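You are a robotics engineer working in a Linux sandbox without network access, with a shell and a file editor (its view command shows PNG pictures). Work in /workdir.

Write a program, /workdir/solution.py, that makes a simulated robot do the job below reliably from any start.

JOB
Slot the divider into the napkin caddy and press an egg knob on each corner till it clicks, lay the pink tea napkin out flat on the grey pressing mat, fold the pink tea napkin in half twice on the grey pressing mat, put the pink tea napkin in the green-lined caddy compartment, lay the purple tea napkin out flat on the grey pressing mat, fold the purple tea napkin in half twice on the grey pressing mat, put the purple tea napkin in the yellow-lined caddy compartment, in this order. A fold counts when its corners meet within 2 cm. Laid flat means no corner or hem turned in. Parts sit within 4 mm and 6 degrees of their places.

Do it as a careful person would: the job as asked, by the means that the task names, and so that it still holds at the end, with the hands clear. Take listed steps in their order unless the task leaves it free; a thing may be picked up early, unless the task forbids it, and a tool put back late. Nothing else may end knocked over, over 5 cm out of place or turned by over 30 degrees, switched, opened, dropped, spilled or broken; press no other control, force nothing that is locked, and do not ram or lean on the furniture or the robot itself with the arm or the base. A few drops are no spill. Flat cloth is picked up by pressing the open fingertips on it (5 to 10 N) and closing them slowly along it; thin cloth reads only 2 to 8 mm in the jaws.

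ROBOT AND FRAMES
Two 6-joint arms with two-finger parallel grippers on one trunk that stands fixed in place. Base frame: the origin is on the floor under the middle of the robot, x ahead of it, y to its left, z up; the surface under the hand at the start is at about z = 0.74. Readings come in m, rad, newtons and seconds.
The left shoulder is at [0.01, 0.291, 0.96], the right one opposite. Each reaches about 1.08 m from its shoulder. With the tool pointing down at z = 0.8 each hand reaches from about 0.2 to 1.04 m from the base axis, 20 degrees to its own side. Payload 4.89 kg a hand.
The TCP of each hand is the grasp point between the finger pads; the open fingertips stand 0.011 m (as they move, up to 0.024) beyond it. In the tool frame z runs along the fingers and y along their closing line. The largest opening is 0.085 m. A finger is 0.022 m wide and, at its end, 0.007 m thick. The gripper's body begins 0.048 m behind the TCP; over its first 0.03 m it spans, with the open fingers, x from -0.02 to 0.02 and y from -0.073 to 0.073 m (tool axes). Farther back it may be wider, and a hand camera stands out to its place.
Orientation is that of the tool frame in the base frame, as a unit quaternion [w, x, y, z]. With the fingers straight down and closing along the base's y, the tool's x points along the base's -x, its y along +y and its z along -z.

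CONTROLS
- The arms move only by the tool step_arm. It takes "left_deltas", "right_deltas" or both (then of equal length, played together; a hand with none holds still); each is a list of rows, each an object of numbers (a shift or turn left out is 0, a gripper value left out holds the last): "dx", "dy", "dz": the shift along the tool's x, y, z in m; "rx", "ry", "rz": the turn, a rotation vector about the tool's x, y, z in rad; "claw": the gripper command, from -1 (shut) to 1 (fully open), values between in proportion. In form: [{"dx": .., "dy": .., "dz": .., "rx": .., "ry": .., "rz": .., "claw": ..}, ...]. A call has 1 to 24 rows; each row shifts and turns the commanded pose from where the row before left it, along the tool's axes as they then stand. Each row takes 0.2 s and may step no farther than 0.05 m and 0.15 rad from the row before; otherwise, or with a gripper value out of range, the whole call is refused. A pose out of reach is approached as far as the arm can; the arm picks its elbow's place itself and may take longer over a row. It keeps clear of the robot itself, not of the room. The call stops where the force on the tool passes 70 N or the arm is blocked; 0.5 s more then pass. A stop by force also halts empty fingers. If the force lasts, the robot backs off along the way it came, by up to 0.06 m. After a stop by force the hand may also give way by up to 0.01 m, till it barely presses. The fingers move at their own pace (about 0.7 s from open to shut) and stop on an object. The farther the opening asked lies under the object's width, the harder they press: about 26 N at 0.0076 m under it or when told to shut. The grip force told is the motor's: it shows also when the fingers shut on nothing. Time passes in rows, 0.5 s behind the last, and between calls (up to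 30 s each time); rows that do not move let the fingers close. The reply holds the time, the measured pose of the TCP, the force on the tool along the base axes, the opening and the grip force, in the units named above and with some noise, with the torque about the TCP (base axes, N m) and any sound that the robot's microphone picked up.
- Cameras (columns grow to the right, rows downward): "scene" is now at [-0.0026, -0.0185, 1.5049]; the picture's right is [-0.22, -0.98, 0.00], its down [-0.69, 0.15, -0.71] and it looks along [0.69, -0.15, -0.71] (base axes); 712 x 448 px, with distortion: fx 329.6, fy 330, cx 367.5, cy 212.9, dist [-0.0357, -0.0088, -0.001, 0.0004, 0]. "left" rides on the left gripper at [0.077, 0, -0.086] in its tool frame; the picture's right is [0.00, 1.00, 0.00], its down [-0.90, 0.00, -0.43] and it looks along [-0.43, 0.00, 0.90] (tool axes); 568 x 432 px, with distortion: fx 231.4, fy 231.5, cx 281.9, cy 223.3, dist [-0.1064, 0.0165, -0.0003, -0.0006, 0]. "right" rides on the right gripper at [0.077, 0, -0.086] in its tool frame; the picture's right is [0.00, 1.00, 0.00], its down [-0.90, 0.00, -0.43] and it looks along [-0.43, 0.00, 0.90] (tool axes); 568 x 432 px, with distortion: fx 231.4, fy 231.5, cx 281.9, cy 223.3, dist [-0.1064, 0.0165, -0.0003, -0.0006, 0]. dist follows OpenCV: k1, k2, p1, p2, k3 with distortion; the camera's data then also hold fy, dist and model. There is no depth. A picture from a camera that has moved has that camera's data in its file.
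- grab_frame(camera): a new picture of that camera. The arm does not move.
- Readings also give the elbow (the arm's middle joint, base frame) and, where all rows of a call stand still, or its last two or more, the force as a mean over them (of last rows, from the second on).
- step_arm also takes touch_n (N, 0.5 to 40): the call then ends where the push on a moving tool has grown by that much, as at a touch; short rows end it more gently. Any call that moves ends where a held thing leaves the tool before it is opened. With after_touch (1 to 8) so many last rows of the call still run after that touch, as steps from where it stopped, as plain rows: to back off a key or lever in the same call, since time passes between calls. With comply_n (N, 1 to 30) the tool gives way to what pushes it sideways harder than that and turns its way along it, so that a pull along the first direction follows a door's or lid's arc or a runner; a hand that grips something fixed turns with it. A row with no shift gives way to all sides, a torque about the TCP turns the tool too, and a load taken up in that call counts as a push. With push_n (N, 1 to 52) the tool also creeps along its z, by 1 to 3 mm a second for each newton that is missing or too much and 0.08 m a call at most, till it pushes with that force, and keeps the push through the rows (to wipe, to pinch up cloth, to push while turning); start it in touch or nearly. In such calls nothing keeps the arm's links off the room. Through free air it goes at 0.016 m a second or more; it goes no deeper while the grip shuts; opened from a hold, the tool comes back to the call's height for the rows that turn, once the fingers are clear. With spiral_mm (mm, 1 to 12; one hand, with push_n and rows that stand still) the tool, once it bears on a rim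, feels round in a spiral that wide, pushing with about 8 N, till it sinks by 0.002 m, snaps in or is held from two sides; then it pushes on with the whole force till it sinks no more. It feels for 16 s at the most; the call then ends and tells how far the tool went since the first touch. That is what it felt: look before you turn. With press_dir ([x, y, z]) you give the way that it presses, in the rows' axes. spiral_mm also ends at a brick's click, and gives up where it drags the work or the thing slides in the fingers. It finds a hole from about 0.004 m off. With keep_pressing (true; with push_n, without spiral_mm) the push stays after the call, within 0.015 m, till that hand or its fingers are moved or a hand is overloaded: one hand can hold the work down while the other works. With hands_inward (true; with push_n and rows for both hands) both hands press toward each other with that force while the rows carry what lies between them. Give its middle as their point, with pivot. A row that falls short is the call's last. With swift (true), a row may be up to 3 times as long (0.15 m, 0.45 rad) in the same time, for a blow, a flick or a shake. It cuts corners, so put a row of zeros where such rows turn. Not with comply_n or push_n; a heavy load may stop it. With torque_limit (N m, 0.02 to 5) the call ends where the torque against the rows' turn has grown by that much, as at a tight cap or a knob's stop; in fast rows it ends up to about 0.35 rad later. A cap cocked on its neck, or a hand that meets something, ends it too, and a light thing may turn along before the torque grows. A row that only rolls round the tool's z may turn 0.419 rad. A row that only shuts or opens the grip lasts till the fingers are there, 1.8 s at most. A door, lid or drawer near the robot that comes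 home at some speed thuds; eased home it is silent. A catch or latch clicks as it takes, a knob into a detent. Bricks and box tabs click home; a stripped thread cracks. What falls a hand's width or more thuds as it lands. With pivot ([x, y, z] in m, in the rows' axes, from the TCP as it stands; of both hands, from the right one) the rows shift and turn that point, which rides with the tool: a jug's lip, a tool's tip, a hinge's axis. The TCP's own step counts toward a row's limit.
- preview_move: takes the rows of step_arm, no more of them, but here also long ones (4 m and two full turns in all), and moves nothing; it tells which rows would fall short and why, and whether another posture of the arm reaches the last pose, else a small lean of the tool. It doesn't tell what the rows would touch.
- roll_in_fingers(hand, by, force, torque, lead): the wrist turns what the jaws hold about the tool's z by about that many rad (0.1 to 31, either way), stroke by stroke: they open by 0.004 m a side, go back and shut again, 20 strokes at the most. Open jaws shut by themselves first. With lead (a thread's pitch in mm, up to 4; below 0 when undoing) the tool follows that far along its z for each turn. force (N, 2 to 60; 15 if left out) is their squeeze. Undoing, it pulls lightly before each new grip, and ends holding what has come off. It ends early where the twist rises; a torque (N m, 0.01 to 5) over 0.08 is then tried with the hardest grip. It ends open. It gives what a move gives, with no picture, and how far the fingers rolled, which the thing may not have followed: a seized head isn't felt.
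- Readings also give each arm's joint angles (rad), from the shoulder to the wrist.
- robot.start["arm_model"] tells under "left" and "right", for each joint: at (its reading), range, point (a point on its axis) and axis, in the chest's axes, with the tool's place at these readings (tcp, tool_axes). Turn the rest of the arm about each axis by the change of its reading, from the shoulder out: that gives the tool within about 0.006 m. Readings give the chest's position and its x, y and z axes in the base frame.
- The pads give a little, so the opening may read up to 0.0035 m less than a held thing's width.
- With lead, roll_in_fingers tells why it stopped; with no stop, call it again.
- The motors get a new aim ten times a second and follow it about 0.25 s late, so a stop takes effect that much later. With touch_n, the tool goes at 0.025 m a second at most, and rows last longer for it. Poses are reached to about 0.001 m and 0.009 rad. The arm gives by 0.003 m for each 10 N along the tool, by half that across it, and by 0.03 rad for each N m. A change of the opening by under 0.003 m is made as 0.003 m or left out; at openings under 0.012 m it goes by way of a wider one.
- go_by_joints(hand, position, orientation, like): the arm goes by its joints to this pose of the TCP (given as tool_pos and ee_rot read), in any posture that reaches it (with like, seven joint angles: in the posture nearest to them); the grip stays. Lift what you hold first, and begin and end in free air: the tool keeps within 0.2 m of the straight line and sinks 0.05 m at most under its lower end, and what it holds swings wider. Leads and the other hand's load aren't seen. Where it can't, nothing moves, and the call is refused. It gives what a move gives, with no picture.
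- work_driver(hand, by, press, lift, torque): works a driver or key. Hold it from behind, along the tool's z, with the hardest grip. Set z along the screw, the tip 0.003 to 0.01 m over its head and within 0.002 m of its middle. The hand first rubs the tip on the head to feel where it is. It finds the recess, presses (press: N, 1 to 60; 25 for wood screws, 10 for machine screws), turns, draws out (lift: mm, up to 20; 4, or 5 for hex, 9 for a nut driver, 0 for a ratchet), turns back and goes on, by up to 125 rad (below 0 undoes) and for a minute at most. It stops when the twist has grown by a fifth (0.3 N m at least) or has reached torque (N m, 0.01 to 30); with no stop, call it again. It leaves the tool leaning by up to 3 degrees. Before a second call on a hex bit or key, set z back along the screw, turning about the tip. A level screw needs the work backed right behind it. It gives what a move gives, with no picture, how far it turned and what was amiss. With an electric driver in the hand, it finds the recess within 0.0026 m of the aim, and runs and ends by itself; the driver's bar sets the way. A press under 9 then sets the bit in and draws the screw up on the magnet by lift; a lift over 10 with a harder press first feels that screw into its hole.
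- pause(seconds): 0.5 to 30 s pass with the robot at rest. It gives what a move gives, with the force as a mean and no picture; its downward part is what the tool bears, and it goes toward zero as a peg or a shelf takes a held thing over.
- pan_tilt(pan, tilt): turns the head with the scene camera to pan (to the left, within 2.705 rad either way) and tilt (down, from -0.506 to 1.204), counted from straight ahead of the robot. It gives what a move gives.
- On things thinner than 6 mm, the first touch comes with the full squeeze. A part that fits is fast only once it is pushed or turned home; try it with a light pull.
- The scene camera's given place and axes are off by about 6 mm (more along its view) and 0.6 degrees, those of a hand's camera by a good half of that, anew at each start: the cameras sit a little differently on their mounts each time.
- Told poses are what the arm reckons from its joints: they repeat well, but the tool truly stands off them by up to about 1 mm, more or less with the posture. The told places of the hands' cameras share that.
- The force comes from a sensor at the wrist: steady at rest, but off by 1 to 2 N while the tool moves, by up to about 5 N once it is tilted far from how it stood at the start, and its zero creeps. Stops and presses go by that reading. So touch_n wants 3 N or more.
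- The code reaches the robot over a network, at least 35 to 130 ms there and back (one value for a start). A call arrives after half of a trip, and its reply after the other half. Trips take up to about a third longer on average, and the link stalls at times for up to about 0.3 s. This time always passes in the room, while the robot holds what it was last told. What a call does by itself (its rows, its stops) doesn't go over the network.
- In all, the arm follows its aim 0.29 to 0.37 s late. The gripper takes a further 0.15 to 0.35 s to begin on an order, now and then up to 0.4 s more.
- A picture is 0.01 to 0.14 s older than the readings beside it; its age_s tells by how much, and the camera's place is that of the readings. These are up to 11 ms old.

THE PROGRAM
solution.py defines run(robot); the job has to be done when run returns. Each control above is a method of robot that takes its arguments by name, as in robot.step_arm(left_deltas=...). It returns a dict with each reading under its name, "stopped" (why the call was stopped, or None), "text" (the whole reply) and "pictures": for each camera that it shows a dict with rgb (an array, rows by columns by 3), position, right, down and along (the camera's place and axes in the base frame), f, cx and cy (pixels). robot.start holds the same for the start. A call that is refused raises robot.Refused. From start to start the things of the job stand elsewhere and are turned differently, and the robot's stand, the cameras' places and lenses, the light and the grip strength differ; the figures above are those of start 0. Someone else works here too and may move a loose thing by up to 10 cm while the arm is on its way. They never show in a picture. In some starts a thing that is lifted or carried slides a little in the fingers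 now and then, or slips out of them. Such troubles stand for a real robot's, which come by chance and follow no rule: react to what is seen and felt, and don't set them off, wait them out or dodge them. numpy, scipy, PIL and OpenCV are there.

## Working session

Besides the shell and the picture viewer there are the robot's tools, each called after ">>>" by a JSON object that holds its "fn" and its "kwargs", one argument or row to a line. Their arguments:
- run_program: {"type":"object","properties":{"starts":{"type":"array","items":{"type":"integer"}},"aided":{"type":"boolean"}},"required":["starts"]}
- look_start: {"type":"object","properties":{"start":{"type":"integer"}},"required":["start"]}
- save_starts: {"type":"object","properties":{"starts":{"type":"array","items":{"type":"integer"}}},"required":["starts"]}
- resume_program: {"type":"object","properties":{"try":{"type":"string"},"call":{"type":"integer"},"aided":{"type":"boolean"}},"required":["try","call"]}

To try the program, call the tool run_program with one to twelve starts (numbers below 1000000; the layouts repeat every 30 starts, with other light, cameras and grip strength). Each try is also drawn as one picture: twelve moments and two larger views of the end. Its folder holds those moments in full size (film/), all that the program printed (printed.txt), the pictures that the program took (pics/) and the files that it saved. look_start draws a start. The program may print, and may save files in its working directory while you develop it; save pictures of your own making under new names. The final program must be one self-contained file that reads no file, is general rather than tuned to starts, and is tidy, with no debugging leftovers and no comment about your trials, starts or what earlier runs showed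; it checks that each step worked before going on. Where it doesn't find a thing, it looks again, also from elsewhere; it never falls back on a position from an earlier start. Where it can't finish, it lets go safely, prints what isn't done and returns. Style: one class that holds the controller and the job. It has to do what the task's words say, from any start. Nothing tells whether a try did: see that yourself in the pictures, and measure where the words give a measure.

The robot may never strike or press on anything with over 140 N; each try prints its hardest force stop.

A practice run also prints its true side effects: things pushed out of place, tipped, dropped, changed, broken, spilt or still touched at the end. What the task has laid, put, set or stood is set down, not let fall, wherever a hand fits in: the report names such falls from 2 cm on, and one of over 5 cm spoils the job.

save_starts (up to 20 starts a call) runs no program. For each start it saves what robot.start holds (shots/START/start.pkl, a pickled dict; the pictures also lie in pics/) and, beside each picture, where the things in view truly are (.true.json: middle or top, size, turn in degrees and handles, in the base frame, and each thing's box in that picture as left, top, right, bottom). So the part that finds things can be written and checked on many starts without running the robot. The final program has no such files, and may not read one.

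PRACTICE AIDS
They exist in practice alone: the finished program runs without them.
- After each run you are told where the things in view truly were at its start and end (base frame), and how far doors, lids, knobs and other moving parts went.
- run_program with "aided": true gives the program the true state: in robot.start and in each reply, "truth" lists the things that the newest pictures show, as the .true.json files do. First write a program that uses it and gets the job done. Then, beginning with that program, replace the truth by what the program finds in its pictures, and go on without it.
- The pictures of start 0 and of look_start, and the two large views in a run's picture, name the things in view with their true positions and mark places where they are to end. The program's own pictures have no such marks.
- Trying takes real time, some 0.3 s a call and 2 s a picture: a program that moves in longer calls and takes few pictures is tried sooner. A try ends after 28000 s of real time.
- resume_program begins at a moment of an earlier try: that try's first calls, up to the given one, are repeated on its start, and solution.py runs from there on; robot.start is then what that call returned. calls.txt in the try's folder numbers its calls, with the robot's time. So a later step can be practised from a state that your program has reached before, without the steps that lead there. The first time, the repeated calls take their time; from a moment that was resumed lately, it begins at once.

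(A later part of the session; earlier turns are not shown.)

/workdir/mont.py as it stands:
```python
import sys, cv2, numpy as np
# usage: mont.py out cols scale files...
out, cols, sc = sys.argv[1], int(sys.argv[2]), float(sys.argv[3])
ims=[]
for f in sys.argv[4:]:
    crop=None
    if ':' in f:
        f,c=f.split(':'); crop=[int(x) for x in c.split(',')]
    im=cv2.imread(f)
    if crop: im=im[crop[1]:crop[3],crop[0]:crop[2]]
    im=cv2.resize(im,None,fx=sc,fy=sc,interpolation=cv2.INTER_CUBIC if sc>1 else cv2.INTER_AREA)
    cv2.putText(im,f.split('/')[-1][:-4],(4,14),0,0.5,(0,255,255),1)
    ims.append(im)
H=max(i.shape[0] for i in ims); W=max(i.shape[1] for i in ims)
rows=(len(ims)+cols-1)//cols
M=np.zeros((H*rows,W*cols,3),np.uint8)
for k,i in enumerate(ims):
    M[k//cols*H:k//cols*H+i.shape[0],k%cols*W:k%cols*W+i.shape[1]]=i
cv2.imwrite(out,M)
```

```bash
cd /workdir && python3 mont.py tmp/m.png 6 0.6 runs/047_start47/d0[4-9].png runs/047_start51/d0[3-8].png runs/047_start46/d2[2-7].png runs/047_start43/d0[3-7].png runs/047_start43/d25.png runs/047_start43/d2[7-9].png runs/047_start43/d3[0-4].png runs/047_start44/d2[2-5].png
```

```text
(no output)
```

View /workdir/tmp/m.png

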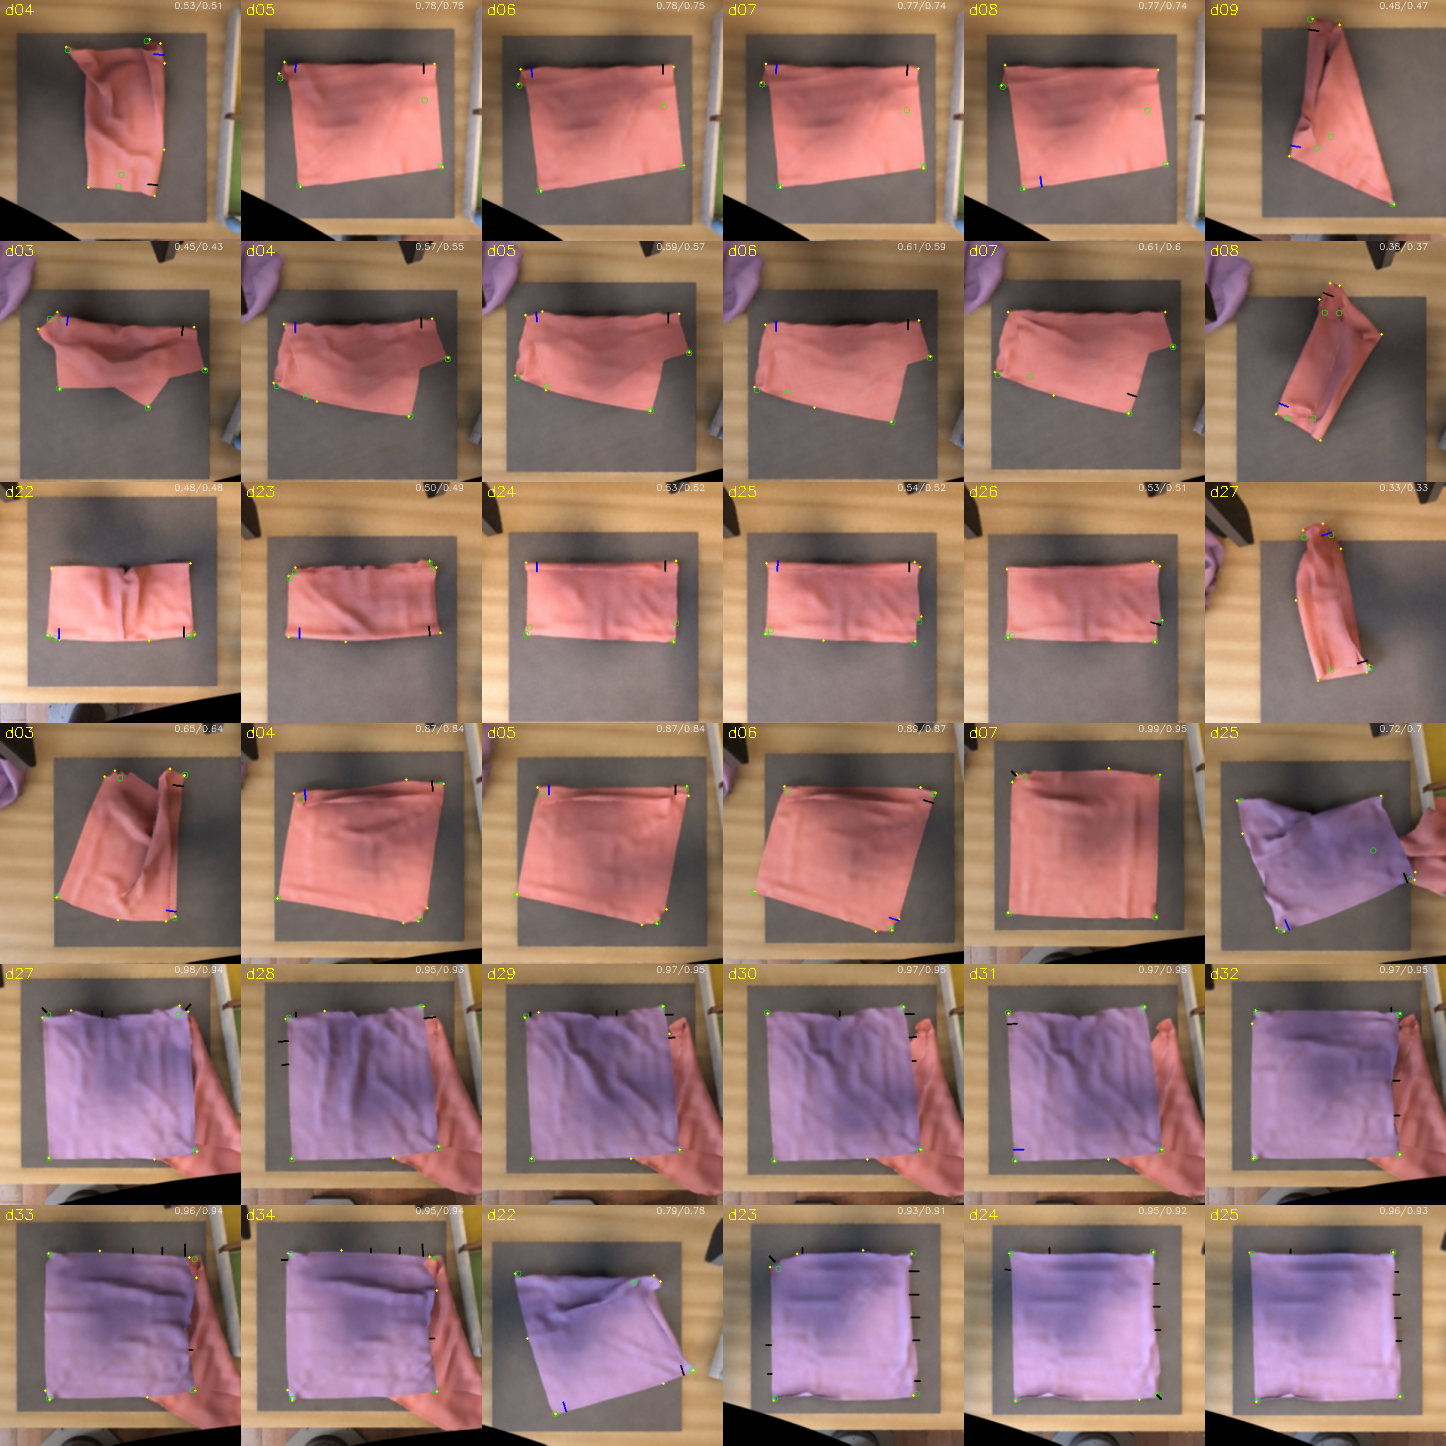

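```bash
cd /workdir && grep -n 'left the tool' runs/04[3-7]_*/log.txt | sed -e "s/'stops so far[^']*',//" | cut -c1-250; ls -d runs/04[3-7]_* | wc -l; cat runs/047_start58/printed.txt | head; cat fake.py | head -60
```

```text
runs/043_start0/log.txt:114:  . t=222.8/204 n2 r 0.6532 -0.8376 0.8428 f-0.7-0.6-0.5 o0.0 g21  ['stopped in row 2 (right hand): the held thing left the tool']
runs/043_start13/log.txt:206:  . t=458.4/596 n2 l 0.6076 -0.0394 0.7707 f+0.3+0.9+0.3 o12.1 g0 r 0.5998 -0.2448 0.7696 f-0.4-0.1+2.2 o14.0 g1 {'push_n': 6.0} ['stopped in row 2 (right hand): the held thing left the tool']
runs/043_start2/log.txt:157:  . t=333.1/419 n2 l 0.6418 0.1635 0.7789 f+0.1+0.2-0.3 o0.0 g1 r 0.5834 0.0599 0.7775 f-1.1-0.4-0.2 o0.3 g0  ['stopped in row 2 (left hand): the held thing left the tool']
runs/043_start2/log.txt:186:  . t=403.9/518 n8 l 0.4501 0.1147 1.0690 f-0.2+0.3-1.1 o1.7 g38 r 0.5898 -0.0263 1.0725 f-0.7-1.0+0.4 o0.0 g32  ['stopped in row 8 (right hand): the held thing left the tool']
runs/043_start5/log.txt:133:  . t=272.4/300 n2 l 0.5939 0.0370 0.7796 f+0.2+2.9+0.1 o1.5 g43 r 0.6131 -0.0552 0.7792 f+0.1-4.9+0.7 o0.0 g25  ['stopped in row 2 (right hand): the held thing left the tool']
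runs/043_start5/log.txt:168:  . t=366.0/416 n2 l 0.7145 -0.0886 0.7802 f+0.0-0.7+0.8 o0.0 g35 r 0.5463 -0.0519 0.7805 f-0.6-1.6+0.4 o0.0 g34  [ 'stopped in row 2 (left hand): the held thing left the tool']
runs/043_start5/log.txt:181:  . t=394.8/446 n2 l 0.5852 0.0731 0.7790 f+0.0+0.0-0.1 o1.3 g43 r 0.7468 0.0453 0.7783 f-0.5-1.3+0.4 o0.0 g32  [ 'stopped in row 2 (right hand): the held thing left the tool']
runs/045_start0/log.txt:60:  . t=140.9/192 n2 r 0.9540 -0.5372 0.8418 f-0.9+0.2-0.8 o0.0 g21  ['stopped in row 2 (right hand): the held thing left the tool']
runs/045_start0/log.txt:133:  . t=263.7/350 n2 r 0.6526 -0.8386 0.8427 f-1.0-0.3-1.0 o0.0 g19  ['stopped in row 2 (right hand): the held thing left the tool']
runs/045_start0/log.txt:285:  . t=605.0/999 n2 l 0.6091 -0.3789 0.7724 f-0.3-0.3+3.4 o14.5 g0 r 0.8175 -0.3976 0.7708 f-0.2-1.6+1.5 o13.7 g0 {'push_n': 10.0} ['stopped in row 2 (left hand): the held thing left the tool']
runs/045_start1/log.txt:206:  . t=401.1/688 n21 l 0.3938 0.0955 0.9683 f+0.5-1.2+0.1 o0.0 g1 r 0.5597 0.0029 0.9713 f-0.3-1.2-0.2 o1.2 g38  ['stopped in row 6 (left hand): the held thing left the tool']
runs/045_start1/log.txt:311:  . t=623.2/1040 n2 l 0.4232 0.0722 0.7771 f+0.5-1.4-0.8 o1.6 g38 r 0.6418 0.0697 0.7757 f-0.5-1.1+0.1 o0.0 g30  ['stopped in row 2 (right hand): the held thing left the tool']
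runs/045_start13/log.txt:162:  . t=337.9/508 n2 l 0.6722 -0.0936 0.7750 f-0.2+0.1-0.8 o1.6 g39 r 0.8739 -0.0820 0.7741 f-0.3-0.2+0.1 o0.4 g0  ['stopped in row 2 (right hand): the held thing left the tool']
runs/045_start2/log.txt:420:  . t=841.7/1405 n2 l 0.4630 0.1389 0.7783 f+0.9+0.0-1.1 o0.0 g31 r 0.4512 -0.1208 0.7772 f+0.2-0.8+0.2 o0.3 g39  ['stopped in row 2 (left hand): the held thing left the tool']
runs/045_start20/log.txt:98:  . t=187.8/254 n2 r 0.8477 -0.5845 0.8419 f-0.3-0.1-1.3 o0.0 g22  ['stopped in row 2 (right hand): the held thing left the tool']
runs/045_start20/log.txt:127:  . t=238.8/317 n2 r 0.8388 -0.4171 0.8420 f+0.5+0.3-0.6 o0.0 g21  ['stopped in row 2 (right hand): the held thing left the tool']
runs/045_start20/log.txt:265:  . t=512.8/847 n2 l 0.5294 -0.0065 0.7756 f-0.5+0.2+0.0 o1.7 g23 r 0.7388 -0.0407 0.7759 f-0.1+0.4-0.7 o0.0 g22  ['stopped in row 2 (right hand): the held thing left the tool']
runs/045_start20/log.txt:299:  . t=583.7/941 n2 l 0.4790 0.0202 0.7763 f-0.5+0.1-0.3 o1.7 g24 r 0.6900 0.0239 0.7754 f-0.6+0.3-0.3 o0.0 g12  ['stopped in row 2 (right hand): the held thing left the tool']
runs/045_start24/log.txt:103:  . t=209.6/260 n3 r 0.5708 -0.4779 0.8206 f-1.5+0.0-0.4 o0.0 g28 {'push_n': 28.0, 'press_dir': [0.0058894498682071335, -0.0011395065936449518, 0.9999820077906266], 'spiral_mm': 4} ['the right tool went since the first to
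runs/045_start27/log.txt:228:  . t=452.7/747 n2 l 0.7654 0.1535 0.7747 f-0.2-0.1-0.5 o1.8 g45 r 0.7483 -0.0310 0.7755 f-0.3+0.5-0.3 o0.0 g36  ['stopped in row 2 (right hand): the held thing left the tool']
runs/045_start28/log.txt:20:  . t=62.6/71 n11 r 0.8499 -0.4749 0.8319 f+0.0+0.3-0.1 o0.0 g25  ['stopped in row 11 (right hand): the held thing left the tool']
runs/045_start5/log.txt:77:  . t=165.5/201 n2 r 0.8025 -0.5350 0.8420 f+0.1-0.8-0.6 o0.0 g26  ['stopped in row 2 (right hand): the held thing left the tool']
runs/045_start5/log.txt:163:  . t=348.9/559 n2 l 0.4828 0.0614 0.7796 f+0.3-0.2-0.2 o1.5 g43 r 0.6958 0.0644 0.7781 f+0.5-0.3-0.3 o0.0 g35  ['stopped in row 2 (right hand): the held thing left the tool']
runs/045_start5/log.txt:176:  . t=376.0/584 n2 l 0.4529 0.0439 0.7707 f-0.9-0.2+2.1 o14.7 g0 r 0.4557 -0.1757 0.7704 f-1.1-1.1+1.5 o14.5 g0 {'push_n': 8.0} ['stopped in row 2 (right hand): the held thing left the tool']
runs/045_start7/log.txt:47:  . t=103.6/134 n2 r 0.8770 -0.2802 0.8420 f+0.6-0.3-0.6 o0.0 g25  ['stopped in row 2 (right hand): the held thing left the tool']
runs/045_start7/log.txt:69:  . t=140.8/185 n2 r 0.9147 -0.4434 0.8422 f-0.1-0.4-0.2 o0.0 g21  ['stopped in row 2 (right hand): the held thing left the tool']
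runs/045_start7/log.txt:172:  . t=331.6/564 n2 l 0.5232 0.0528 0.7784 f+0.2-0.2+0.1 o0.0 g24 r 0.5119 -0.1609 0.7783 f-0.2-0.3+0.3 o1.8 g30  ['stopped in row 2 (left hand): the held thing left the tool']
runs/045_start7/log.txt:343:  . t=676.3/1132 n2 l 0.5072 0.0815 0.7781 f+0.5-0.1+0.1 o0.0 g18 r 0.4957 -0.1758 0.7791 f+0.6+0.2-0.4 o1.8 g30  ['stopped in row 2 (left hand): the held thing left the tool']
runs/045_start7/log.txt:366:  . t=722.1/1196 n20 l 0.4969 0.0852 1.0630 f+0.7+0.1+0.3 o2.1 g30 r 0.4041 -0.1283 1.0631 f+0.8+0.3+0.3 o0.0 g24  ['stopped in row 12 (right hand): the held thing left the tool']
runs/046_start31/log.txt:239:  . t=485.7/990 n3 l 0.4121 0.0525 0.7837 f-0.1+0.0-0.1 o0.0 g9 r 0.6685 0.0606 0.7787 f+0.0+0.6-0.3 o1.6 g21  ['stopped in row 3 (left hand): the held thing left the tool']
runs/046_start31/log.txt:389:  . t=778.3/1828 n18 r 0.5333 -0.1160 0.7701 f+1.0+0.8+1.1 o12.0 g0 {'push_n': 10.0} [ 'stopped in row 12 (right hand): the held thing left the tool']
runs/046_start31/log.txt:472:  . t=940.4/2135 n12 l 0.3993 0.0719 0.7701 f-1.3+0.0+4.0 o12.0 g0 r 0.3913 -0.1901 0.7703 f-0.2+0.1+1.0 o10.0 g1 {'push_n': 14.0} [ 'stopped in row 5 (left hand): the held thing left the tool']
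runs/046_start32/log.txt:185:  . t=354.1/622 n3 l 0.4670 0.1471 0.7824 f+0.3+0.9-0.8 o1.9 g4 r 0.4548 -0.1157 0.7842 f+1.5-0.4-0.5 o0.0 g0  ['stopped in row 3 (right hand): the held thing left the tool']
runs/046_start32/log.txt:289:  . t=542.0/1157 n3 l 0.4626 0.0935 0.7816 f-0.5+0.7-0.1 o0.0 g35 r 0.7123 0.0867 0.7787 f+0.1+0.7-0.5 o3.3 g0  [ 'stopped in row 3 (left hand): the held thing left the tool']
runs/046_start32/log.txt:435:  . t=810.6/1812 n3 l 0.6890 -0.1228 0.7795 f+0.4+0.2+0.1 o1.5 g44 r 0.4729 -0.0972 0.7827 f+0.4+0.5+0.4 o0.7 g0  [ 'stopped in row 3 (right hand): the held thing left the tool']
runs/046_start32/log.txt:459:  . t=856.8/1942 n20 l 0.5954 0.1201 0.9330 f-2.0-1.1-4.2 o2.2 g8 r 0.4396 0.0151 0.9363 f+0.9+0.7+0.5 o0.7 g0  [ 'stopped in row 5 (right hand): the held thing left the tool']
runs/046_start32/log.txt:460:  . t=860.0/1957 n23 l 0.4982 0.1268 1.0797 f+0.8+0.0+0.4 o0.4 g0 r 0.3962 -0.0436 1.0782 f+0.8+0.7+0.4 o0.7 g0  [ 'stopped in row 12 (left hand): the held thing left the tool']
runs/046_start32/log.txt:508:  . t=963.0/2100 n21 l 0.3809 0.1130 1.0747 f+0.5+0.1+0.2 o0.0 g35  [ 'stopped in row 8 (left hand): the held thing left the tool']
runs/046_start32/log.txt:524:  . t=992.5/2152 n22 l 0.3917 0.1012 1.0440 f+1.1+0.9+0.0 o0.4 g0  [ 'stopped in row 8 (left hand): the held thing left the tool']
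runs/046_start32/log.txt:541:  . t=1025.2/2198 n24 l 0.3671 0.1195 1.1241 f+0.6+0.2+0.1 o0.0 g11 r 0.4772 0.0507 1.1237 f+0.7+1.6+0.7 o0.0 g36  [ 'stopped in row 10 (right hand): the held thing left the tool']
runs/046_start32/log.txt:559:  . t=1062.7/2250 n24 l 0.3670 0.1753 1.0473 f+3.4-2.2-8.3 o1.5 g44 r 0.4376 0.0952 1.0529 f+0.8+0.1+0.2 o0.7 g0  [ 'stopped in row 7 (right hand): the held thing left the tool']
runs/046_start32/log.txt:560:  . t=1064.4/2255 n18 l 0.3485 0.1460 1.1905 f+0.5-0.2+0.8 o0.0 g35 r 0.3954 0.0451 1.1886 f+0.7+0.3+1.1 o0.7 g0  [ 'stopped in row 5 (left hand): the held thing left the tool']
runs/046_start32/log.txt:578:  . t=1101.3/2300 n23 l 0.3592 0.1447 0.9804 f+1.3+0.5+0.3 o0.7 g0 r 0.4383 0.0617 0.9796 f+1.2+0.5+0.7 o0.0 g36  [ 'stopped in row 6 (right hand): the held thing left the tool']
runs/046_start32/log.txt:595:  . t=1135.2/2336 n22 l 0.4091 0.0686 0.9380 f+1.2+0.3+0.4 o0.0 g0  [ 'stopped in row 6 (left hand): the held thing left the tool']
runs/046_start32/log.txt:611:  . t=1164.5/2382 n22 l 0.3533 0.1041 1.0536 f+1.3+0.1+0.1 o0.0 g35  [ 'stopped in row 8 (left hand): the held thing left the tool']
runs/046_start33/log.txt:178:  . t=348.2/584 n24 l 0.2708 0.0186 0.9577 f-0.1+0.6+0.1 o0.4 g0 r 0.1520 -0.2621 0.9618 f-0.2-0.9-0.1 o2.0 g10  ["right hand out of reach, approached as far as the arm can: row 20 (row 20: the arm would meet the robot's 
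runs/046_start33/log.txt:215:  . t=427.6/792 n3 l 0.4498 0.0334 0.7831 f-0.4+0.4-0.1 o0.0 g27 r 0.6705 0.0132 0.7787 f-0.5-0.7-0.1 o3.3 g0  ['stopped in row 3 (left hand): the held thing left the tool']
runs/046_start33/log.txt:434:  . t=823.6/1687 n22 l 0.2707 0.0068 0.9274 f-0.6-0.2+1.1 o0.9 g0 r 0.1472 -0.2548 0.9548 f-0.5-0.7-0.2 o2.0 g34  ["right hand out of reach, approached as far as the arm can: row 18 (row 18: the arm would meet the robot's
runs/046_start33/log.txt:453:  . t=863.9/1809 n17 l 0.2595 -0.0497 0.9756 f-0.6+0.5+1.0 o2.0 g34 r 0.1394 -0.2327 0.9878 f-0.7-1.5-0.1 o0.0 g28  [ 'stopped in row 1 (right hand): the held thing left the tool']
runs/046_start34/log.txt:95:  . t=184.6/169 n2 r 0.8688 -0.5184 0.8423 f+0.7-0.2-0.2 o0.0 g22  ['stopped in row 2 (right hand): the held thing left the tool']
runs/046_start34/log.txt:119:  . t=223.0/212 n2 r 0.8723 -0.3505 0.8423 f+1.1-0.6-1.4 o0.0 g21  ['stopped in row 2 (right hand): the held thing left the tool']
runs/046_start34/log.txt:226:  . t=441.4/831 n3 l 0.6516 -0.2330 0.7798 f+0.2+0.5+0.0 o0.0 g22 r 0.4024 -0.2009 0.7854 f+1.0+0.3-1.4 o0.0 g21  [ 'stopped in row 3 (left hand): the held thing left the tool']
runs/046_start34/log.txt:296:  . t=578.2/1135 n3 l 0.4281 0.0355 0.7838 f+0.0+1.0+0.1 o0.3 g0 r 0.6404 0.0227 0.7797 f+0.7+0.0-1.0 o0.0 g17  [ 'stopped in row 3 (left hand): the held thing left the tool']
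runs/046_start34/log.txt:337:  . t=662.8/1369 n5 l 0.6905 -0.0219 0.7731 f-0.5+0.8+0.1 o7.0 g0 r 0.6974 -0.1932 0.7728 f+0.6-0.3-0.6 o6.7 g0  [ 'stopped in row 5 (right hand): the held thing left the tool']
runs/046_start34/log.txt:355:  . t=698.2/1463 n13 l 0.2797 0.0333 0.9562 f-0.1+0.6+0.6 o1.9 g26 r 0.1543 -0.2700 0.9639 f+1.0-0.2-0.6 o0.0 g22  ["right hand out of reach, approached as far as the arm can: row 8 (row 8: the arm would meet the robot's 
runs/046_start35/log.txt:93:  . t=179.8/164 n2 r 0.8022 -0.5339 0.8415 f-0.6-0.3+0.0 o0.0 g23  ['stopped in row 2 (right hand): the held thing left the tool']
runs/046_start35/log.txt:319:  . t=620.5/1388 n3 l 0.5158 0.0790 0.7813 f-0.3+0.0-1.3 o0.0 g22 r 0.7011 0.0688 0.7790 f-0.9-0.2-0.4 o1.4 g16  [ 'stopped in row 3 (left hand): the held thing left the tool']
runs/046_start35/log.txt:333:  . t=648.6/1446 n3 l 0.7121 0.0471 0.7804 f-0.1-1.0-1.5 o0.0 g22 r 0.7044 -0.1688 0.7801 f-0.9+0.1-0.1 o2.2 g11  [ 'stopped in row 3 (left hand): the held thing left the tool']
runs/046_start35/log.txt:365:  . t=715.5/1608 n3 l 0.7010 -0.1502 0.7791 f-1.4-1.2-1.5 o1.1 g28 r 0.4805 -0.1471 0.7810 f+0.0+0.5-0.5 o0.0 g23  [ 'stopped in row 3 (right hand): the held thing left the tool']
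runs/046_start35/log.txt:467:  . t=896.7/2077 n3 l 0.4948 0.0572 0.7823 f-0.9-0.9-1.5 o2.2 g28 r 0.7204 0.0525 0.7789 f-0.1-0.1+0.2 o0.0 g23  [ 'stopped in row 3 (right hand): the held thing left the tool']
runs/046_start36/log.txt:17:  . t=55.9/51 n12 r 0.6974 -0.2572 0.8425 f+0.4-0.3+0.1 o0.0 g28  ['stopped in row 6 (right hand): the held thing left the tool']
runs/046_start38/log.txt:132:  . t=280.2/458 n3 l 0.6564 -0.0753 0.7798 f+0.9+0.2-0.3 o2.0 g29 r 0.8676 -0.0720 0.7815 f+0.2-0.1+0.1 o1.5 g36  ['stopped in row 3 (right hand): the held thing left the tool']
runs/046_start38/log.txt:164:  . t=351.1/636 n3 l 0.6342 0.1340 0.7800 f+0.0-0.4-1.5 o0.0 g35 r 0.6294 -0.1238 0.7814 f+0.6-0.2-0.2 o0.0 g35  ['stopped in row 3 (left hand): the held thing left the tool']
runs/046_start38/log.txt:197:  . t=415.4/773 n3 l 0.6238 0.1309 0.7810 f+0.3-0.4-0.4 o0.0 g36 r 0.6232 -0.1306 0.7824 f+0.4+0.3+0.0 o1.5 g5  ['stopped in row 3 (left hand): the held thing left the tool']
runs/046_start38/log.txt:297:  . t=608.1/1296 n3 l 0.6054 0.0799 0.7818 f-0.2-0.6+0.2 o1.3 g44 r 0.6208 -0.1337 0.7826 f+0.5-0.4-0.2 o0.0 g25  ['stopped in row 3 (right hand): the held thing left the tool']
runs/046_start38/log.txt:346:  . t=709.2/1536 n3 l 0.6065 -0.1337 0.7794 f+0.4+0.1+0.0 o0.0 g35 r 0.8633 -0.1355 0.7795 f+0.2+0.0-0.4 o0.4 g0  ['stopped in row 3 (left hand): the held thing left the tool']
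runs/046_start38/log.txt:449:  . t=909.2/1982 n3 r 0.6351 -0.1271 0.7827 f+0.4-0.4+0.1 o0.0 g36  ['stopped in row 3 (right hand): the held thing left the tool']
runs/046_start38/log.txt:549:  . t=1115.1/2279 n3 l 0.6129 0.1116 0.7822 f-1.5-0.8+0.6 o2.0 g44 r 0.6187 -0.1500 0.7820 f+0.4-0.3-0.3 o0.0 g36  ['stopped in row 3 (right hand): the held thing left the tool']
runs/046_start38/log.txt:632:  . t=1271.6/2564 n3 l 0.8659 0.0969 0.7790 f-0.7-1.0+0.5 o1.5 g43 r 0.8694 -0.1260 0.7787 f+0.7+0.1-0.3 o0.0 g35  ['stopped in row 3 (right hand): the held thing left the tool']
runs/046_start38/log.txt:783:  . t=1573.2/3114 n3 l 0.6568 0.1344 0.7823 f+0.0-0.7+1.7 o0.0 g35 r 0.6446 -0.1140 0.7807 f+0.9-0.3-0.2 o0.0 g35  ['stopped in row 3 (left hand): the held thing left the tool']
runs/046_start38/log.txt:828:  . t=1665.8/3271 n3 l 0.8701 0.1068 0.7801 f-0.1-0.5+2.5 o3.6 g0 r 0.8693 -0.1111 0.7794 f+0.3-0.4+0.3 o1.5 g43  ['stopped in row 3 (left hand): the held thing left the tool']
runs/046_start39/log.txt:87:  . t=171.1/137 n2 r 0.9761 -0.5485 0.8415 f-0.2-0.1+0.6 o0.0 g24  ['stopped in row 2 (right hand): the held thing left the tool']
runs/046_start39/log.txt:174:  . t=350.9/568 n3 l 0.5702 0.0611 0.7818 f+0.3-0.3-0.2 o1.9 g4 r 0.8268 0.0466 0.7798 f-0.4-0.1+0.3 o0.7 g0  ['stopped in row 3 (right hand): the held thing left the tool']
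runs/046_start39/log.txt:230:  . t=472.8/899 n3 l 0.5954 0.0808 0.7812 f+0.1+0.1-0.7 o0.0 g23 r 0.8117 0.0753 0.7789 f-0.7-0.4+0.2 o1.5 g28  ['stopped in row 3 (left hand): the held thing left the tool']
runs/046_start39/log.txt:247:  . t=505.6/953 n3 l 0.5757 0.0962 0.7817 f-0.3+0.5-0.6 o0.0 g16 r 0.8268 0.0773 0.7798 f-0.7-0.3-0.1 o1.9 g29  ['stopped in row 3 (left hand): the held thing left the tool']
runs/046_start39/log.txt:281:  . t=576.7/1100 n3 l 0.5570 0.0656 0.7811 f-0.2+0.0-0.8 o0.0 g23 r 0.8138 0.0752 0.7789 f-0.4-0.2-0.3 o0.0 g24  ['stopped in row 3 (right hand): the held thing left the tool']
runs/046_start39/log.txt:317:  . t=652.2/1268 n3 l 0.5818 0.0733 0.7814 f+0.1+0.2-0.8 o0.0 g0 r 0.7974 0.0667 0.7788 f-0.9+0.0-0.2 o1.9 g2  ['stopped in row 3 (left hand): the held thing left the tool']
runs/046_start39/log.txt:333:  . t=684.4/1320 n3 l 0.5902 0.0705 0.7809 f-0.3+0.1-0.9 o0.0 g23 r 0.7953 0.0602 0.7783 f-0.7-0.5-0.2 o1.5 g29  ['stopped in row 3 (left hand): the held thing left the tool']
runs/046_start40/log.txt:183:  . t=366.5/672 n3 l 0.5482 0.0594 0.7824 f+0.3+0.4+0.2 o0.0 g26 r 0.5710 -0.2037 0.7813 f+1.0+0.2-0.9 o1.6 g33  ['stopped in row 3 (left hand): the held thing left the tool']
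runs/046_start40/log.txt:197:  . t=393.4/728 n3 l 0.5499 0.0572 0.7816 f+0.4+0.0-0.6 o0.0 g27 r 0.5691 -0.2076 0.7818 f+0.5+0.3+0.1 o1.6 g33  ['stopped in row 3 (left hand): the held thing left the tool']
runs/046_start40/log.txt:211:  . t=419.7/782 n3 l 0.5477 0.0588 0.7822 f+0.5+0.6-0.4 o0.0 g1 r 0.5695 -0.2071 0.7814 f+0.5+0.2-1.1 o1.6 g33  ['stopped in row 3 (left hand): the held thing left the tool']
runs/046_start40/log.txt:225:  . t=445.8/832 n3 l 0.5489 0.0597 0.7819 f+0.8+0.9-0.1 o0.0 g27 r 0.5701 -0.2072 0.7812 f+1.5+0.1-0.7 o1.6 g33  ['stopped in row 3 (left hand): the held thing left the tool']
runs/046_start40/log.txt:239:  . t=471.1/881 n3 l 0.5627 0.0590 0.7816 f+0.7+0.5-0.8 o1.6 g32 r 0.5814 -0.2066 0.7815 f+1.0-0.2-0.7 o0.0 g27  ['stopped in row 3 (right hand): the held thing left the tool']
runs/046_start40/log.txt:374:  . t=726.7/1655 n3 l 0.5618 0.0743 0.7829 f+1.2+0.1-0.2 o0.0 g24 r 0.5553 -0.1896 0.7823 f+1.4+0.5-1.2 o0.0 g27  ['stopped in row 3 (right hand): the held thing left the tool']
runs/046_start40/log.txt:388:  . t=753.4/1698 n3 l 0.5574 0.0780 0.7824 f+0.6+0.0-0.2 o0.0 g27 r 0.5440 -0.1886 0.7809 f+1.1+0.0-1.6 o1.6 g5  ['stopped in row 3 (left hand): the held thing left the tool']
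runs/046_start40/log.txt:402:  . t=779.2/1742 n3 l 0.5639 0.0786 0.7820 f+0.6-0.2-0.3 o0.0 g27 r 0.5460 -0.1906 0.7815 f+1.7-0.1-0.8 o0.6 g33  ['stopped in row 3 (left hand): the held thing left the tool']
runs/046_start40/log.txt:531:  . t=1031.8/2315 n3 l 0.5507 0.0631 0.7821 f+1.2+0.5+0.1 o0.0 g27 r 0.8057 0.0576 0.7765 f+2.1+0.6-1.4 o0.0 g26  ['stopped in row 3 (left hand): the held thing left the tool']
runs/046_start40/log.txt:547:  . t=1064.0/2344 n3 l 0.5530 0.0610 0.7822 f+0.5-0.1+0.2 o0.0 g26 r 0.8063 0.0572 0.7777 f+1.9+0.3-1.4 o2.6 g1  ['stopped in row 3 (left hand): the held thing left the tool']
runs/046_start40/log.txt:580:  . t=1134.5/2442 n3 l 0.5646 0.0593 0.7807 f+1.0+0.4-0.3 o0.0 g27 r 0.8129 0.0502 0.7778 f+1.2+0.5-1.2 o1.3 g33  ['stopped in row 3 (left hand): the held thing left the tool']
runs/046_start40/log.txt:596:  . t=1167.0/2487 n3 l 0.5901 0.0680 0.7815 f+0.5+0.1+0.7 o0.0 g23 r 0.8038 0.0588 0.7789 f+2.2+0.2-1.2 o2.6 g1  ['stopped in row 3 (left hand): the held thing left the tool']
runs/046_start40/log.txt:629:  . t=1236.9/2616 n3 l 0.5745 0.0648 0.7815 f+0.6+0.2-0.2 o0.0 g26 r 0.7872 0.0552 0.7765 f+1.8+0.1-1.3 o3.2 g0  ['stopped in row 3 (left hand): the held thing left the tool']
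runs/046_start41/log.txt:166:  . t=337.2/590 n3 l 0.4664 0.1304 0.7822 f+0.8+0.8-1.0 o1.6 g38 r 0.7158 0.1218 0.7790 f-0.7+0.2-0.6 o0.0 g32  ['stopped in row 3 (right hand): the held thing left the tool']
runs/046_start41/log.txt:401:  . t=795.7/1849 n3 l 0.4643 0.1023 0.7825 f+1.0+0.7+0.9 o0.0 g32 r 0.7088 0.1081 0.7793 f+0.1-0.2+0.5 o0.5 g39  [ 'stopped in row 3 (left hand): the held thing left the tool']
runs/046_start41/log.txt:486:  . t=955.5/2206 n3 l 0.5084 0.1001 0.7849 f+0.6+2.3+0.3 o1.6 g39 r 0.4925 -0.0809 0.7829 f-0.9+0.2+0.5 o0.5 g0  [ 'stopped in row 3 (right hand): the held thing left the tool']
runs/046_start42/log.txt:96:  . t=182.8/169 n2 r 0.8901 -0.3486 0.8428 f+0.5-0.1-0.8 o0.0 g23  ['stopped in row 2 (right hand): the held thing left the tool']
runs/046_start42/log.txt:205:  . t=393.0/734 n3 l 0.7524 -0.0856 0.7796 f+0.1-0.3-1.2 o1.6 g8 r 0.5085 -0.0827 0.7821 f+0.4-0.1-0.6 o0.0 g0  ['stopped in row 3 (right hand): the held thing left the tool']
runs/046_start42/log.txt:241:  . t=464.6/907 n3 l 0.5137 0.1772 0.7821 f+0.7-0.5-1.1 o1.6 g29 r 0.5106 -0.0917 0.7817 f+1.0+0.3-0.8 o0.0 g23  ['stopped in row 3 (right hand): the held thing left the tool']
runs/046_start42/log.txt:255:  . t=490.4/957 n3 l 0.5180 0.1784 0.7818 f+0.0-0.4-1.4 o2.0 g5 r 0.5099 -0.0863 0.7808 f-0.1+0.7-0.8 o0.0 g14  ['stopped in row 3 (right hand): the held thing left the tool']
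runs/046_start42/log.txt:269:  . t=515.9/1005 n3 l 0.5316 0.1809 0.7825 f-0.1-0.6-0.7 o2.0 g4 r 0.5239 -0.0835 0.7810 f-1.0+0.1-1.5 o0.0 g24  ['stopped in row 3 (right hand): the held thing left the tool']
runs/046_start42/log.txt:414:  . t=791.4/1767 n3 l 0.5046 0.1726 0.7822 f+0.3-0.7-1.2 o1.6 g30 r 0.5025 -0.0893 0.7820 f-0.1-0.3-0.1 o0.0 g23  [ 'stopped in row 3 (right hand): the held thing left the tool']
runs/046_start42/log.txt:428:  . t=817.2/1811 n3 l 0.5089 0.1768 0.7824 f+0.3-0.3-0.5 o1.6 g20 r 0.5144 -0.0893 0.7815 f+0.0+0.3-0.8 o0.0 g0  [ 'stopped in row 3 (right hand): the held thing left the tool']
runs/046_start42/log.txt:444:  . t=847.4/1862 n3 l 0.5150 0.1645 0.7811 f+0.7-0.4-1.5 o0.0 g24 r 0.7534 0.1604 0.7782 f+0.8-0.4-1.2 o2.0 g4  [ 'stopped in row 3 (left hand): the held thing left the tool']
runs/046_start42/log.txt:568:  . t=1081.0/2336 n3 l 0.7415 0.1500 0.7792 f+0.1-0.8-0.9 o2.0 g5 r 0.7478 -0.0805 0.7811 f+0.7-0.8-0.5 o0.0 g23  [ 'stopped in row 3 (right hand): the held thing left the tool']
runs/046_start42/log.txt:604:  . t=1149.3/2441 n3 l 0.5441 0.1138 0.7808 f+0.8-0.4-1.5 o0.0 g0 r 0.7699 0.1604 0.7785 f+0.8-0.4-0.9 o1.6 g29  [ 'stopped in row 3 (left hand): the held thing left the tool']
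runs/047_start44/log.txt:108:  . t=206.6/216 n2 r 0.9513 -0.4980 0.8485 f-0.4-0.1+0.7 o0.0 g22  ['stopped in row 2 (right hand): the held thing left the tool']
runs/047_start45/log.txt:219:  . t=413.4/606 n3 l 0.6305 -0.1073 0.7852 f+1.1+0.2-1.7 o2.5 g22 r 0.4905 -0.1057 0.7862 f-0.4-0.5-0.9 o0.0 g34  ['stopped in row 3 (right hand): the held thing left the tool']
runs/047_start45/log.txt:257:  . t=485.6/742 n3 l 0.6133 0.0228 0.7839 f+0.4+0.0-0.8 o0.0 g41 r 0.6160 -0.2449 0.7849 f+0.3+0.3-0.3 o1.5 g42  ['stopped in row 3 (left hand): the held thing left the tool']
runs/047_start45/log.txt:345:  . t=662.1/1032 n3 r 0.7414 -0.2391 0.7717 f+0.0+0.1-0.9 o83.1 g0  ['stopped in row 3 (right hand): the held thing left the tool']
runs/047_start45/log.txt:580:  . t=1136.3/1956 n3 l 0.6263 0.0188 0.7848 f+0.9-0.7+0.5 o1.5 g42 r 0.6296 -0.2466 0.7848 f+0.4+0.5-0.9 o0.0 g34  ['stopped in row 3 (right hand): the held thing left the tool']
runs/047_start46/log.txt:131:  . t=242.8/290 n15 l 0.4414 -0.0879 0.7707 f+0.4+0.7+0.7 o19.5 g0 r 0.5151 -0.1437 0.7706 f+0.1-0.7+0.5 o22.1 g0  ['stopped in row 6 (left hand): the held thing left the tool']
runs/047_start46/log.txt:536:  . t=1063.9/1850 n3 l 0.6513 -0.1619 0.7858 f+0.3-0.3+0.6 o0.0 g31 r 0.5247 -0.1441 0.7861 f+0.1-0.2+0.3 o2.1 g5  [ 'stopped in row 3 (left hand): the held thing left the tool']
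runs/047_start46/log.txt:710:  . t=1426.2/2533 n3 l 0.7102 -0.0433 0.7749 f-0.1-0.1-1.0 o71.5 g0  [ 'stopped in row 3 (left hand): the held thing left the tool']
runs/047_start47/log.txt:116:  . t=207.5/212 n2 r 0.7709 -0.2559 0.8484 f+0.6+0.1-0.9 o0.0 g26  ['stopped in row 2 (right hand): the held thing left the tool']
runs/047_start47/log.txt:322:  . t=634.6/1122 n3 l 0.4806 0.1618 0.7814 f+0.1-0.1-1.6 o2.1 g18 r 0.4240 -0.0866 0.7823 f+0.9+0.0-1.1 o2.3 g5  [ 'stopped in row 3 (left hand): the held thing left the tool']
runs/047_start49/log.txt:180:  . t=357.9/539 n3 l 0.6313 0.1220 0.7830 f-0.8-0.8-0.3 o1.6 g14 r 0.6260 -0.1413 0.7838 f-0.3-0.1-0.5 o0.0 g21  ['stopped in row 3 (right hand): the held thing left the tool']
runs/047_start50/log.txt:22:  . t=64.5/53 n12 r 0.6482 -0.5123 0.8334 f-0.5+0.4+0.5 o0.0 g25  ['stopped in row 12 (right hand): the held thing left the tool']
runs/047_start51/log.txt:500:  . t=1031.0/1982 n3 l 0.5814 0.0153 0.7825 f-0.1+0.9-2.0 o0.0 g34 r 0.5806 -0.2462 0.7843 f+0.9-0.2-0.7 o1.6 g42  [ 'stopped in row 3 (left hand): the held thing left the tool']
runs/047_start52/log.txt:659:  . t=1382.5/2340 n3 l 0.6380 -0.1133 0.7864 f+0.8-0.1-0.6 o1.7 g30 r 0.5018 -0.1235 0.7862 f+0.7+0.2-0.1 o0.3 g0  [ 'stopped in row 3 (right hand): the held thing left the tool']
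runs/047_start58/log.txt:47:  . t=103.4/100 n2 r 0.6991 -0.6257 0.8478 f-0.3+0.2-0.6 o0.0 g18  ['stopped in row 2 (right hand): the held thing left the tool']
runs/047_start60/log.txt:251:  . t=496.9/718 n3 l 0.6886 -0.1673 0.7836 f+0.0-0.4-0.8 o2.1 g6 r 0.6773 -0.4305 0.7848 f+0.1+0.3-0.3 o0.9 g0  ['stopped in row 3 (right hand): the held thing left the tool']
runs/047_start60/log.txt:413:  . t=807.1/1236 n15 l 0.6786 -0.2916 0.7726 f-1.4+0.2+2.2 o14.7 g0 r 0.6608 -0.4325 0.7721 f+0.6-0.3+2.1 o17.1 g0  ['stopped in row 8 (right hand): the held thing left the tool']
45
# dry run of solution.py against an ideal arm that always returns the start pictures (catches typos)
import sys, pickle, runpy, numpy as np, os
from scipy.spatial.transform import Rotation
class Fake:
    class Refused(Exception): pass
    def __init__(s,n):
        s.start=pickle.load(open(f'/workdir/shots/{n}/start.pkl','rb')); s.L=dict(s.start); s.L['stopped']=None; s.L['text']=''
    def step_arm(s,**k):
        for h in ('left','right'):
            for row in k.get(h+'_deltas',[]):
                w,x,y,z=s.L[h+'_ee_rot']; R=Rotation.from_quat([x,y,z,w]); d=[row[a] for a in ('dx','dy','dz')]; t=[row[a] for a in ('rx','ry','rz')]
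                assert np.linalg.norm(d)<=0.05 and np.linalg.norm(t)<=0.15,(d,t)
                s.L[h+'_tool_pos']=(s.L[h+'_tool_pos']+R.apply(d)).tolist(); q=(R*Rotation.from_rotvec(t)).as_quat(); s.L[h+'_ee_rot']=[q[3],*q[:3]]
                if 'claw' in row: s.L[h+'_opening']=max((row['claw']+1)/2*.085,0.002)
        return dict(s.L)
    def pause(s,**k): return dict(s.L)
    pan_tilt=pause
    def preview_move(s,**k): return dict(text="every row is in reach")
    def grab_frame(s,camera): return dict(pictures={camera:s.start['pictures']['scene']})
os.chdir('/tmp'); runpy.run_path('/workdir/solution.py')['run'](Fake(int(sys.argv[1])))
```

```bash
cd /workdir && sed -n '452,462p;503,510p;519,526p;536,543p' runs/046_start32/log.txt | sed -e "s/'stops so far[^']*',*//" | cut -c1-170; grep CAL runs/046_start32/log.txt | cut -c1-260; tail -3 runs/046_start32/log.txt | cut -c1-200
```

```text
  . t=846.9/1896 n4 l 0.6671 0.0956 0.8097 f+0.7+0.3+0.5 o35.9 g0 r 0.4702 0.0406 0.8088 f+1.4+0.9+0.2 o35.5 g0  []
  . t=848.1/1899 n3 l 0.6677 0.0957 0.7711 f+0.4-0.2+0.3 o35.9 g0 r 0.4707 0.0409 0.7707 f+0.7+0.1+1.2 o35.5 g0  []
  . t=849.4/1904 n3 l 0.6674 0.0956 0.7681 f-2.9+0.0+15.5 o36.3 g3 r 0.4705 0.0415 0.7690 f-1.0+0.5+11.7 o35.9 g2 {'push_n': 12.0} []
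PRESS {'left': ([-0.1, 0.27, -0.02], [-2.9, 0.0, 15.5], array([0.0003, 0.0005, 0.0009])), 'right': ([0.21, 0.22, 0.07], [-1.0, 0.5, 11.7], array([0.0094, 0.0026, 0.001 ])
  . t=853.3/1924 n16 l 0.6641 0.1101 0.7701 f+1.6-4.7+12.8 o3.7 g14 r 0.4678 0.0552 0.7708 f+2.4-4.0+12.1 o4.1 g13 {'push_n': 12.0} []
  . t=854.5/1930 n3 l 0.6634 0.1125 0.7808 f+0.9+0.0-0.1 o3.0 g10 r 0.4671 0.0564 0.7830 f+2.5+0.5-1.6 o2.2 g7  []
BITE (0.036, 0.006, 0.0014, 12.0, 0.04) {'left': (0.003, 9.5), 'right': (0.0022, 6.6)}
  . t=856.8/1942 n20 l 0.5954 0.1201 0.9330 f-2.0-1.1-4.2 o2.2 g8 r 0.4396 0.0151 0.9363 f+0.9+0.7+0.5 o0.7 g0  [ 'stopped in row 5 (right hand): the held thing left the 
  . t=860.0/1957 n23 l 0.4982 0.1268 1.0797 f+0.8+0.0+0.4 o0.4 g0 r 0.3962 -0.0436 1.0782 f+0.8+0.7+0.4 o0.7 g0  [ 'stopped in row 12 (left hand): the held thing left the
  . t=863.2/1961 n13 l 0.7118 0.0929 0.7796 f+0.2+0.1-0.2 o0.4 g0 r 0.7233 -0.1099 0.7794 f+0.0+1.0+0.6 o0.7 g0  []
  . t=864.5/1964 n1 l 0.7119 0.0928 0.7794 f+0.3-0.2+0.1 o14.4 g0 r 0.7234 -0.1098 0.7792 f+0.7+0.4+0.8 o14.8 g0  []
  . t=955.4/2073 n3 l 0.4105 0.1553 0.7681 f-3.6+1.2+12.4 o40.3 g2 {'push_n': 10.0} []
PRESS {'left': ([0.25, 0.13, 0.07], [-3.6, 1.2, 12.4], array([ 0.0089, -0.0033, -0.0024]))}
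  . t=959.7/2088 n18 l 0.4120 0.1378 0.7699 f+0.4+0.4+1.4 o1.9 g44 {'push_n': 10.0} []
  . t=961.0/2092 n3 l 0.4118 0.1378 0.7829 f+0.5+0.8-0.2 o1.9 g44  []
BITE (0.04, 0.006, 0.0022, 10.0, 0.08) {'left': (0.0019, 44.2)}
  . t=963.0/2100 n21 l 0.3809 0.1130 1.0747 f+0.5+0.1+0.2 o0.0 g35  [ 'stopped in row 8 (left hand): the held thing left the tool']
  . t=966.7/2105 n15 l 0.7932 0.0525 0.7798 f+0.5-0.1+0.4 o0.0 g36  []
  . t=967.9/2106 n1 l 0.7932 0.0524 0.7800 f+0.6+0.0+0.1 o14.8 g0  []
  . t=984.9/2124 n3 l 0.4144 0.1373 0.7684 f-0.1-0.2+8.4 o40.7 g0 {'push_n': 10.0} []
PRESS {'left': ([-0.26, 0.03, -0.03], [-0.1, -0.2, 8.4], array([-0.0049,  0.0051,  0.0024]))}
  . t=989.1/2140 n18 l 0.4205 0.1217 0.7704 f-11.7+7.4+37.0 o2.2 g10 {'push_n': 10.0} []
  . t=990.4/2144 n3 l 0.4200 0.1213 0.7838 f+0.6+0.3-0.2 o2.2 g9  []
BITE (0.04, 0.006, 0.0022, 10.0, 0.08) {'left': (0.0022, 9.4)}
  . t=992.5/2152 n22 l 0.3917 0.1012 1.0440 f+1.1+0.9+0.0 o0.4 g0  [ 'stopped in row 8 (left hand): the held thing left the tool']
  . t=995.9/2156 n14 l 0.7927 0.0527 0.7788 f+0.9+0.2+0.3 o0.4 g0  []
  . t=997.2/2157 n1 l 0.7927 0.0527 0.7790 f+1.1+0.1+0.3 o15.2 g0  []
  . t=1017.8/2176 n3 l 0.4121 0.1385 0.7679 f-0.6+1.6+10.9 o36.3 g1 r 0.5483 0.1605 0.7697 f+0.3+0.3+12.3 o36.6 g1 {'push_n': 12.0} []
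PRESS {'left': ([-0.02, 0.13, 0.02], [-0.6, 1.6, 10.9], array([0.0028, 0.0021, 0.0014])), 'right': ([0.07, 0.1, 0.05], [0.3, 0.3, 12.3], array([-0.0047, -0.0129,  0.0005]
  . t=1021.2/2185 n16 l 0.4150 0.1233 0.7699 f-1.7+0.4+7.2 o2.2 g6 r 0.5508 0.1475 0.7708 f+0.4+0.7+1.3 o3.3 g9 {'push_n': 12.0} [ 'stopped in row 15 (left hand): the for
  . t=1022.5/2189 n3 l 0.4153 0.1231 0.7861 f+0.9+0.7+0.0 o2.2 g6 r 0.5516 0.1475 0.7878 f+0.8+0.5+0.6 o3.3 g8  []
BITE (0.036, 0.006, 0.0014, 12.0, 0.04) {'left': (0.0022, 6.3), 'right': (0.0033, 8.5)}
  . t=1025.2/2198 n24 l 0.3671 0.1195 1.1241 f+0.6+0.2+0.1 o0.0 g11 r 0.4772 0.0507 1.1237 f+0.7+1.6+0.7 o0.0 g36  [ 'stopped in row 10 (right hand): the held thing left 
  . t=1028.9/2204 n15 l 0.7431 0.0615 0.7788 f+0.9+0.4+0.3 o0.0 g35 r 0.7416 -0.0771 0.7789 f-0.3+0.2+0.2 o0.0 g35  []
  . t=1030.5/2205 n1 l 0.7431 0.0615 0.7790 f+0.7+0.6+0.0 o14.8 g0 r 0.7417 -0.0771 0.7794 f+0.5+0.0+0.4 o14.8 g0  []
CAL {'mat': [0.6030813925252256, -0.00785744755074676, -0.0037682959298568014], 'table': [[1.0490813925252256, 0.5461425524492532], [1.0490813925252256, -0.6078574475507468], [0.36908139252522565, -0.6078574475507468], [0.36908139252522565, 0.5461425524492532]
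STUCK the pink napkin was not found
  . t=1201.4/2416 n13 l 0.4602 0.5588 1.0800 f+1.4+0.1+0.3 o85.1 g0  ['stops so far: 5, the hardest at 70 N']
END 1201.4 2415.6100203990936
```

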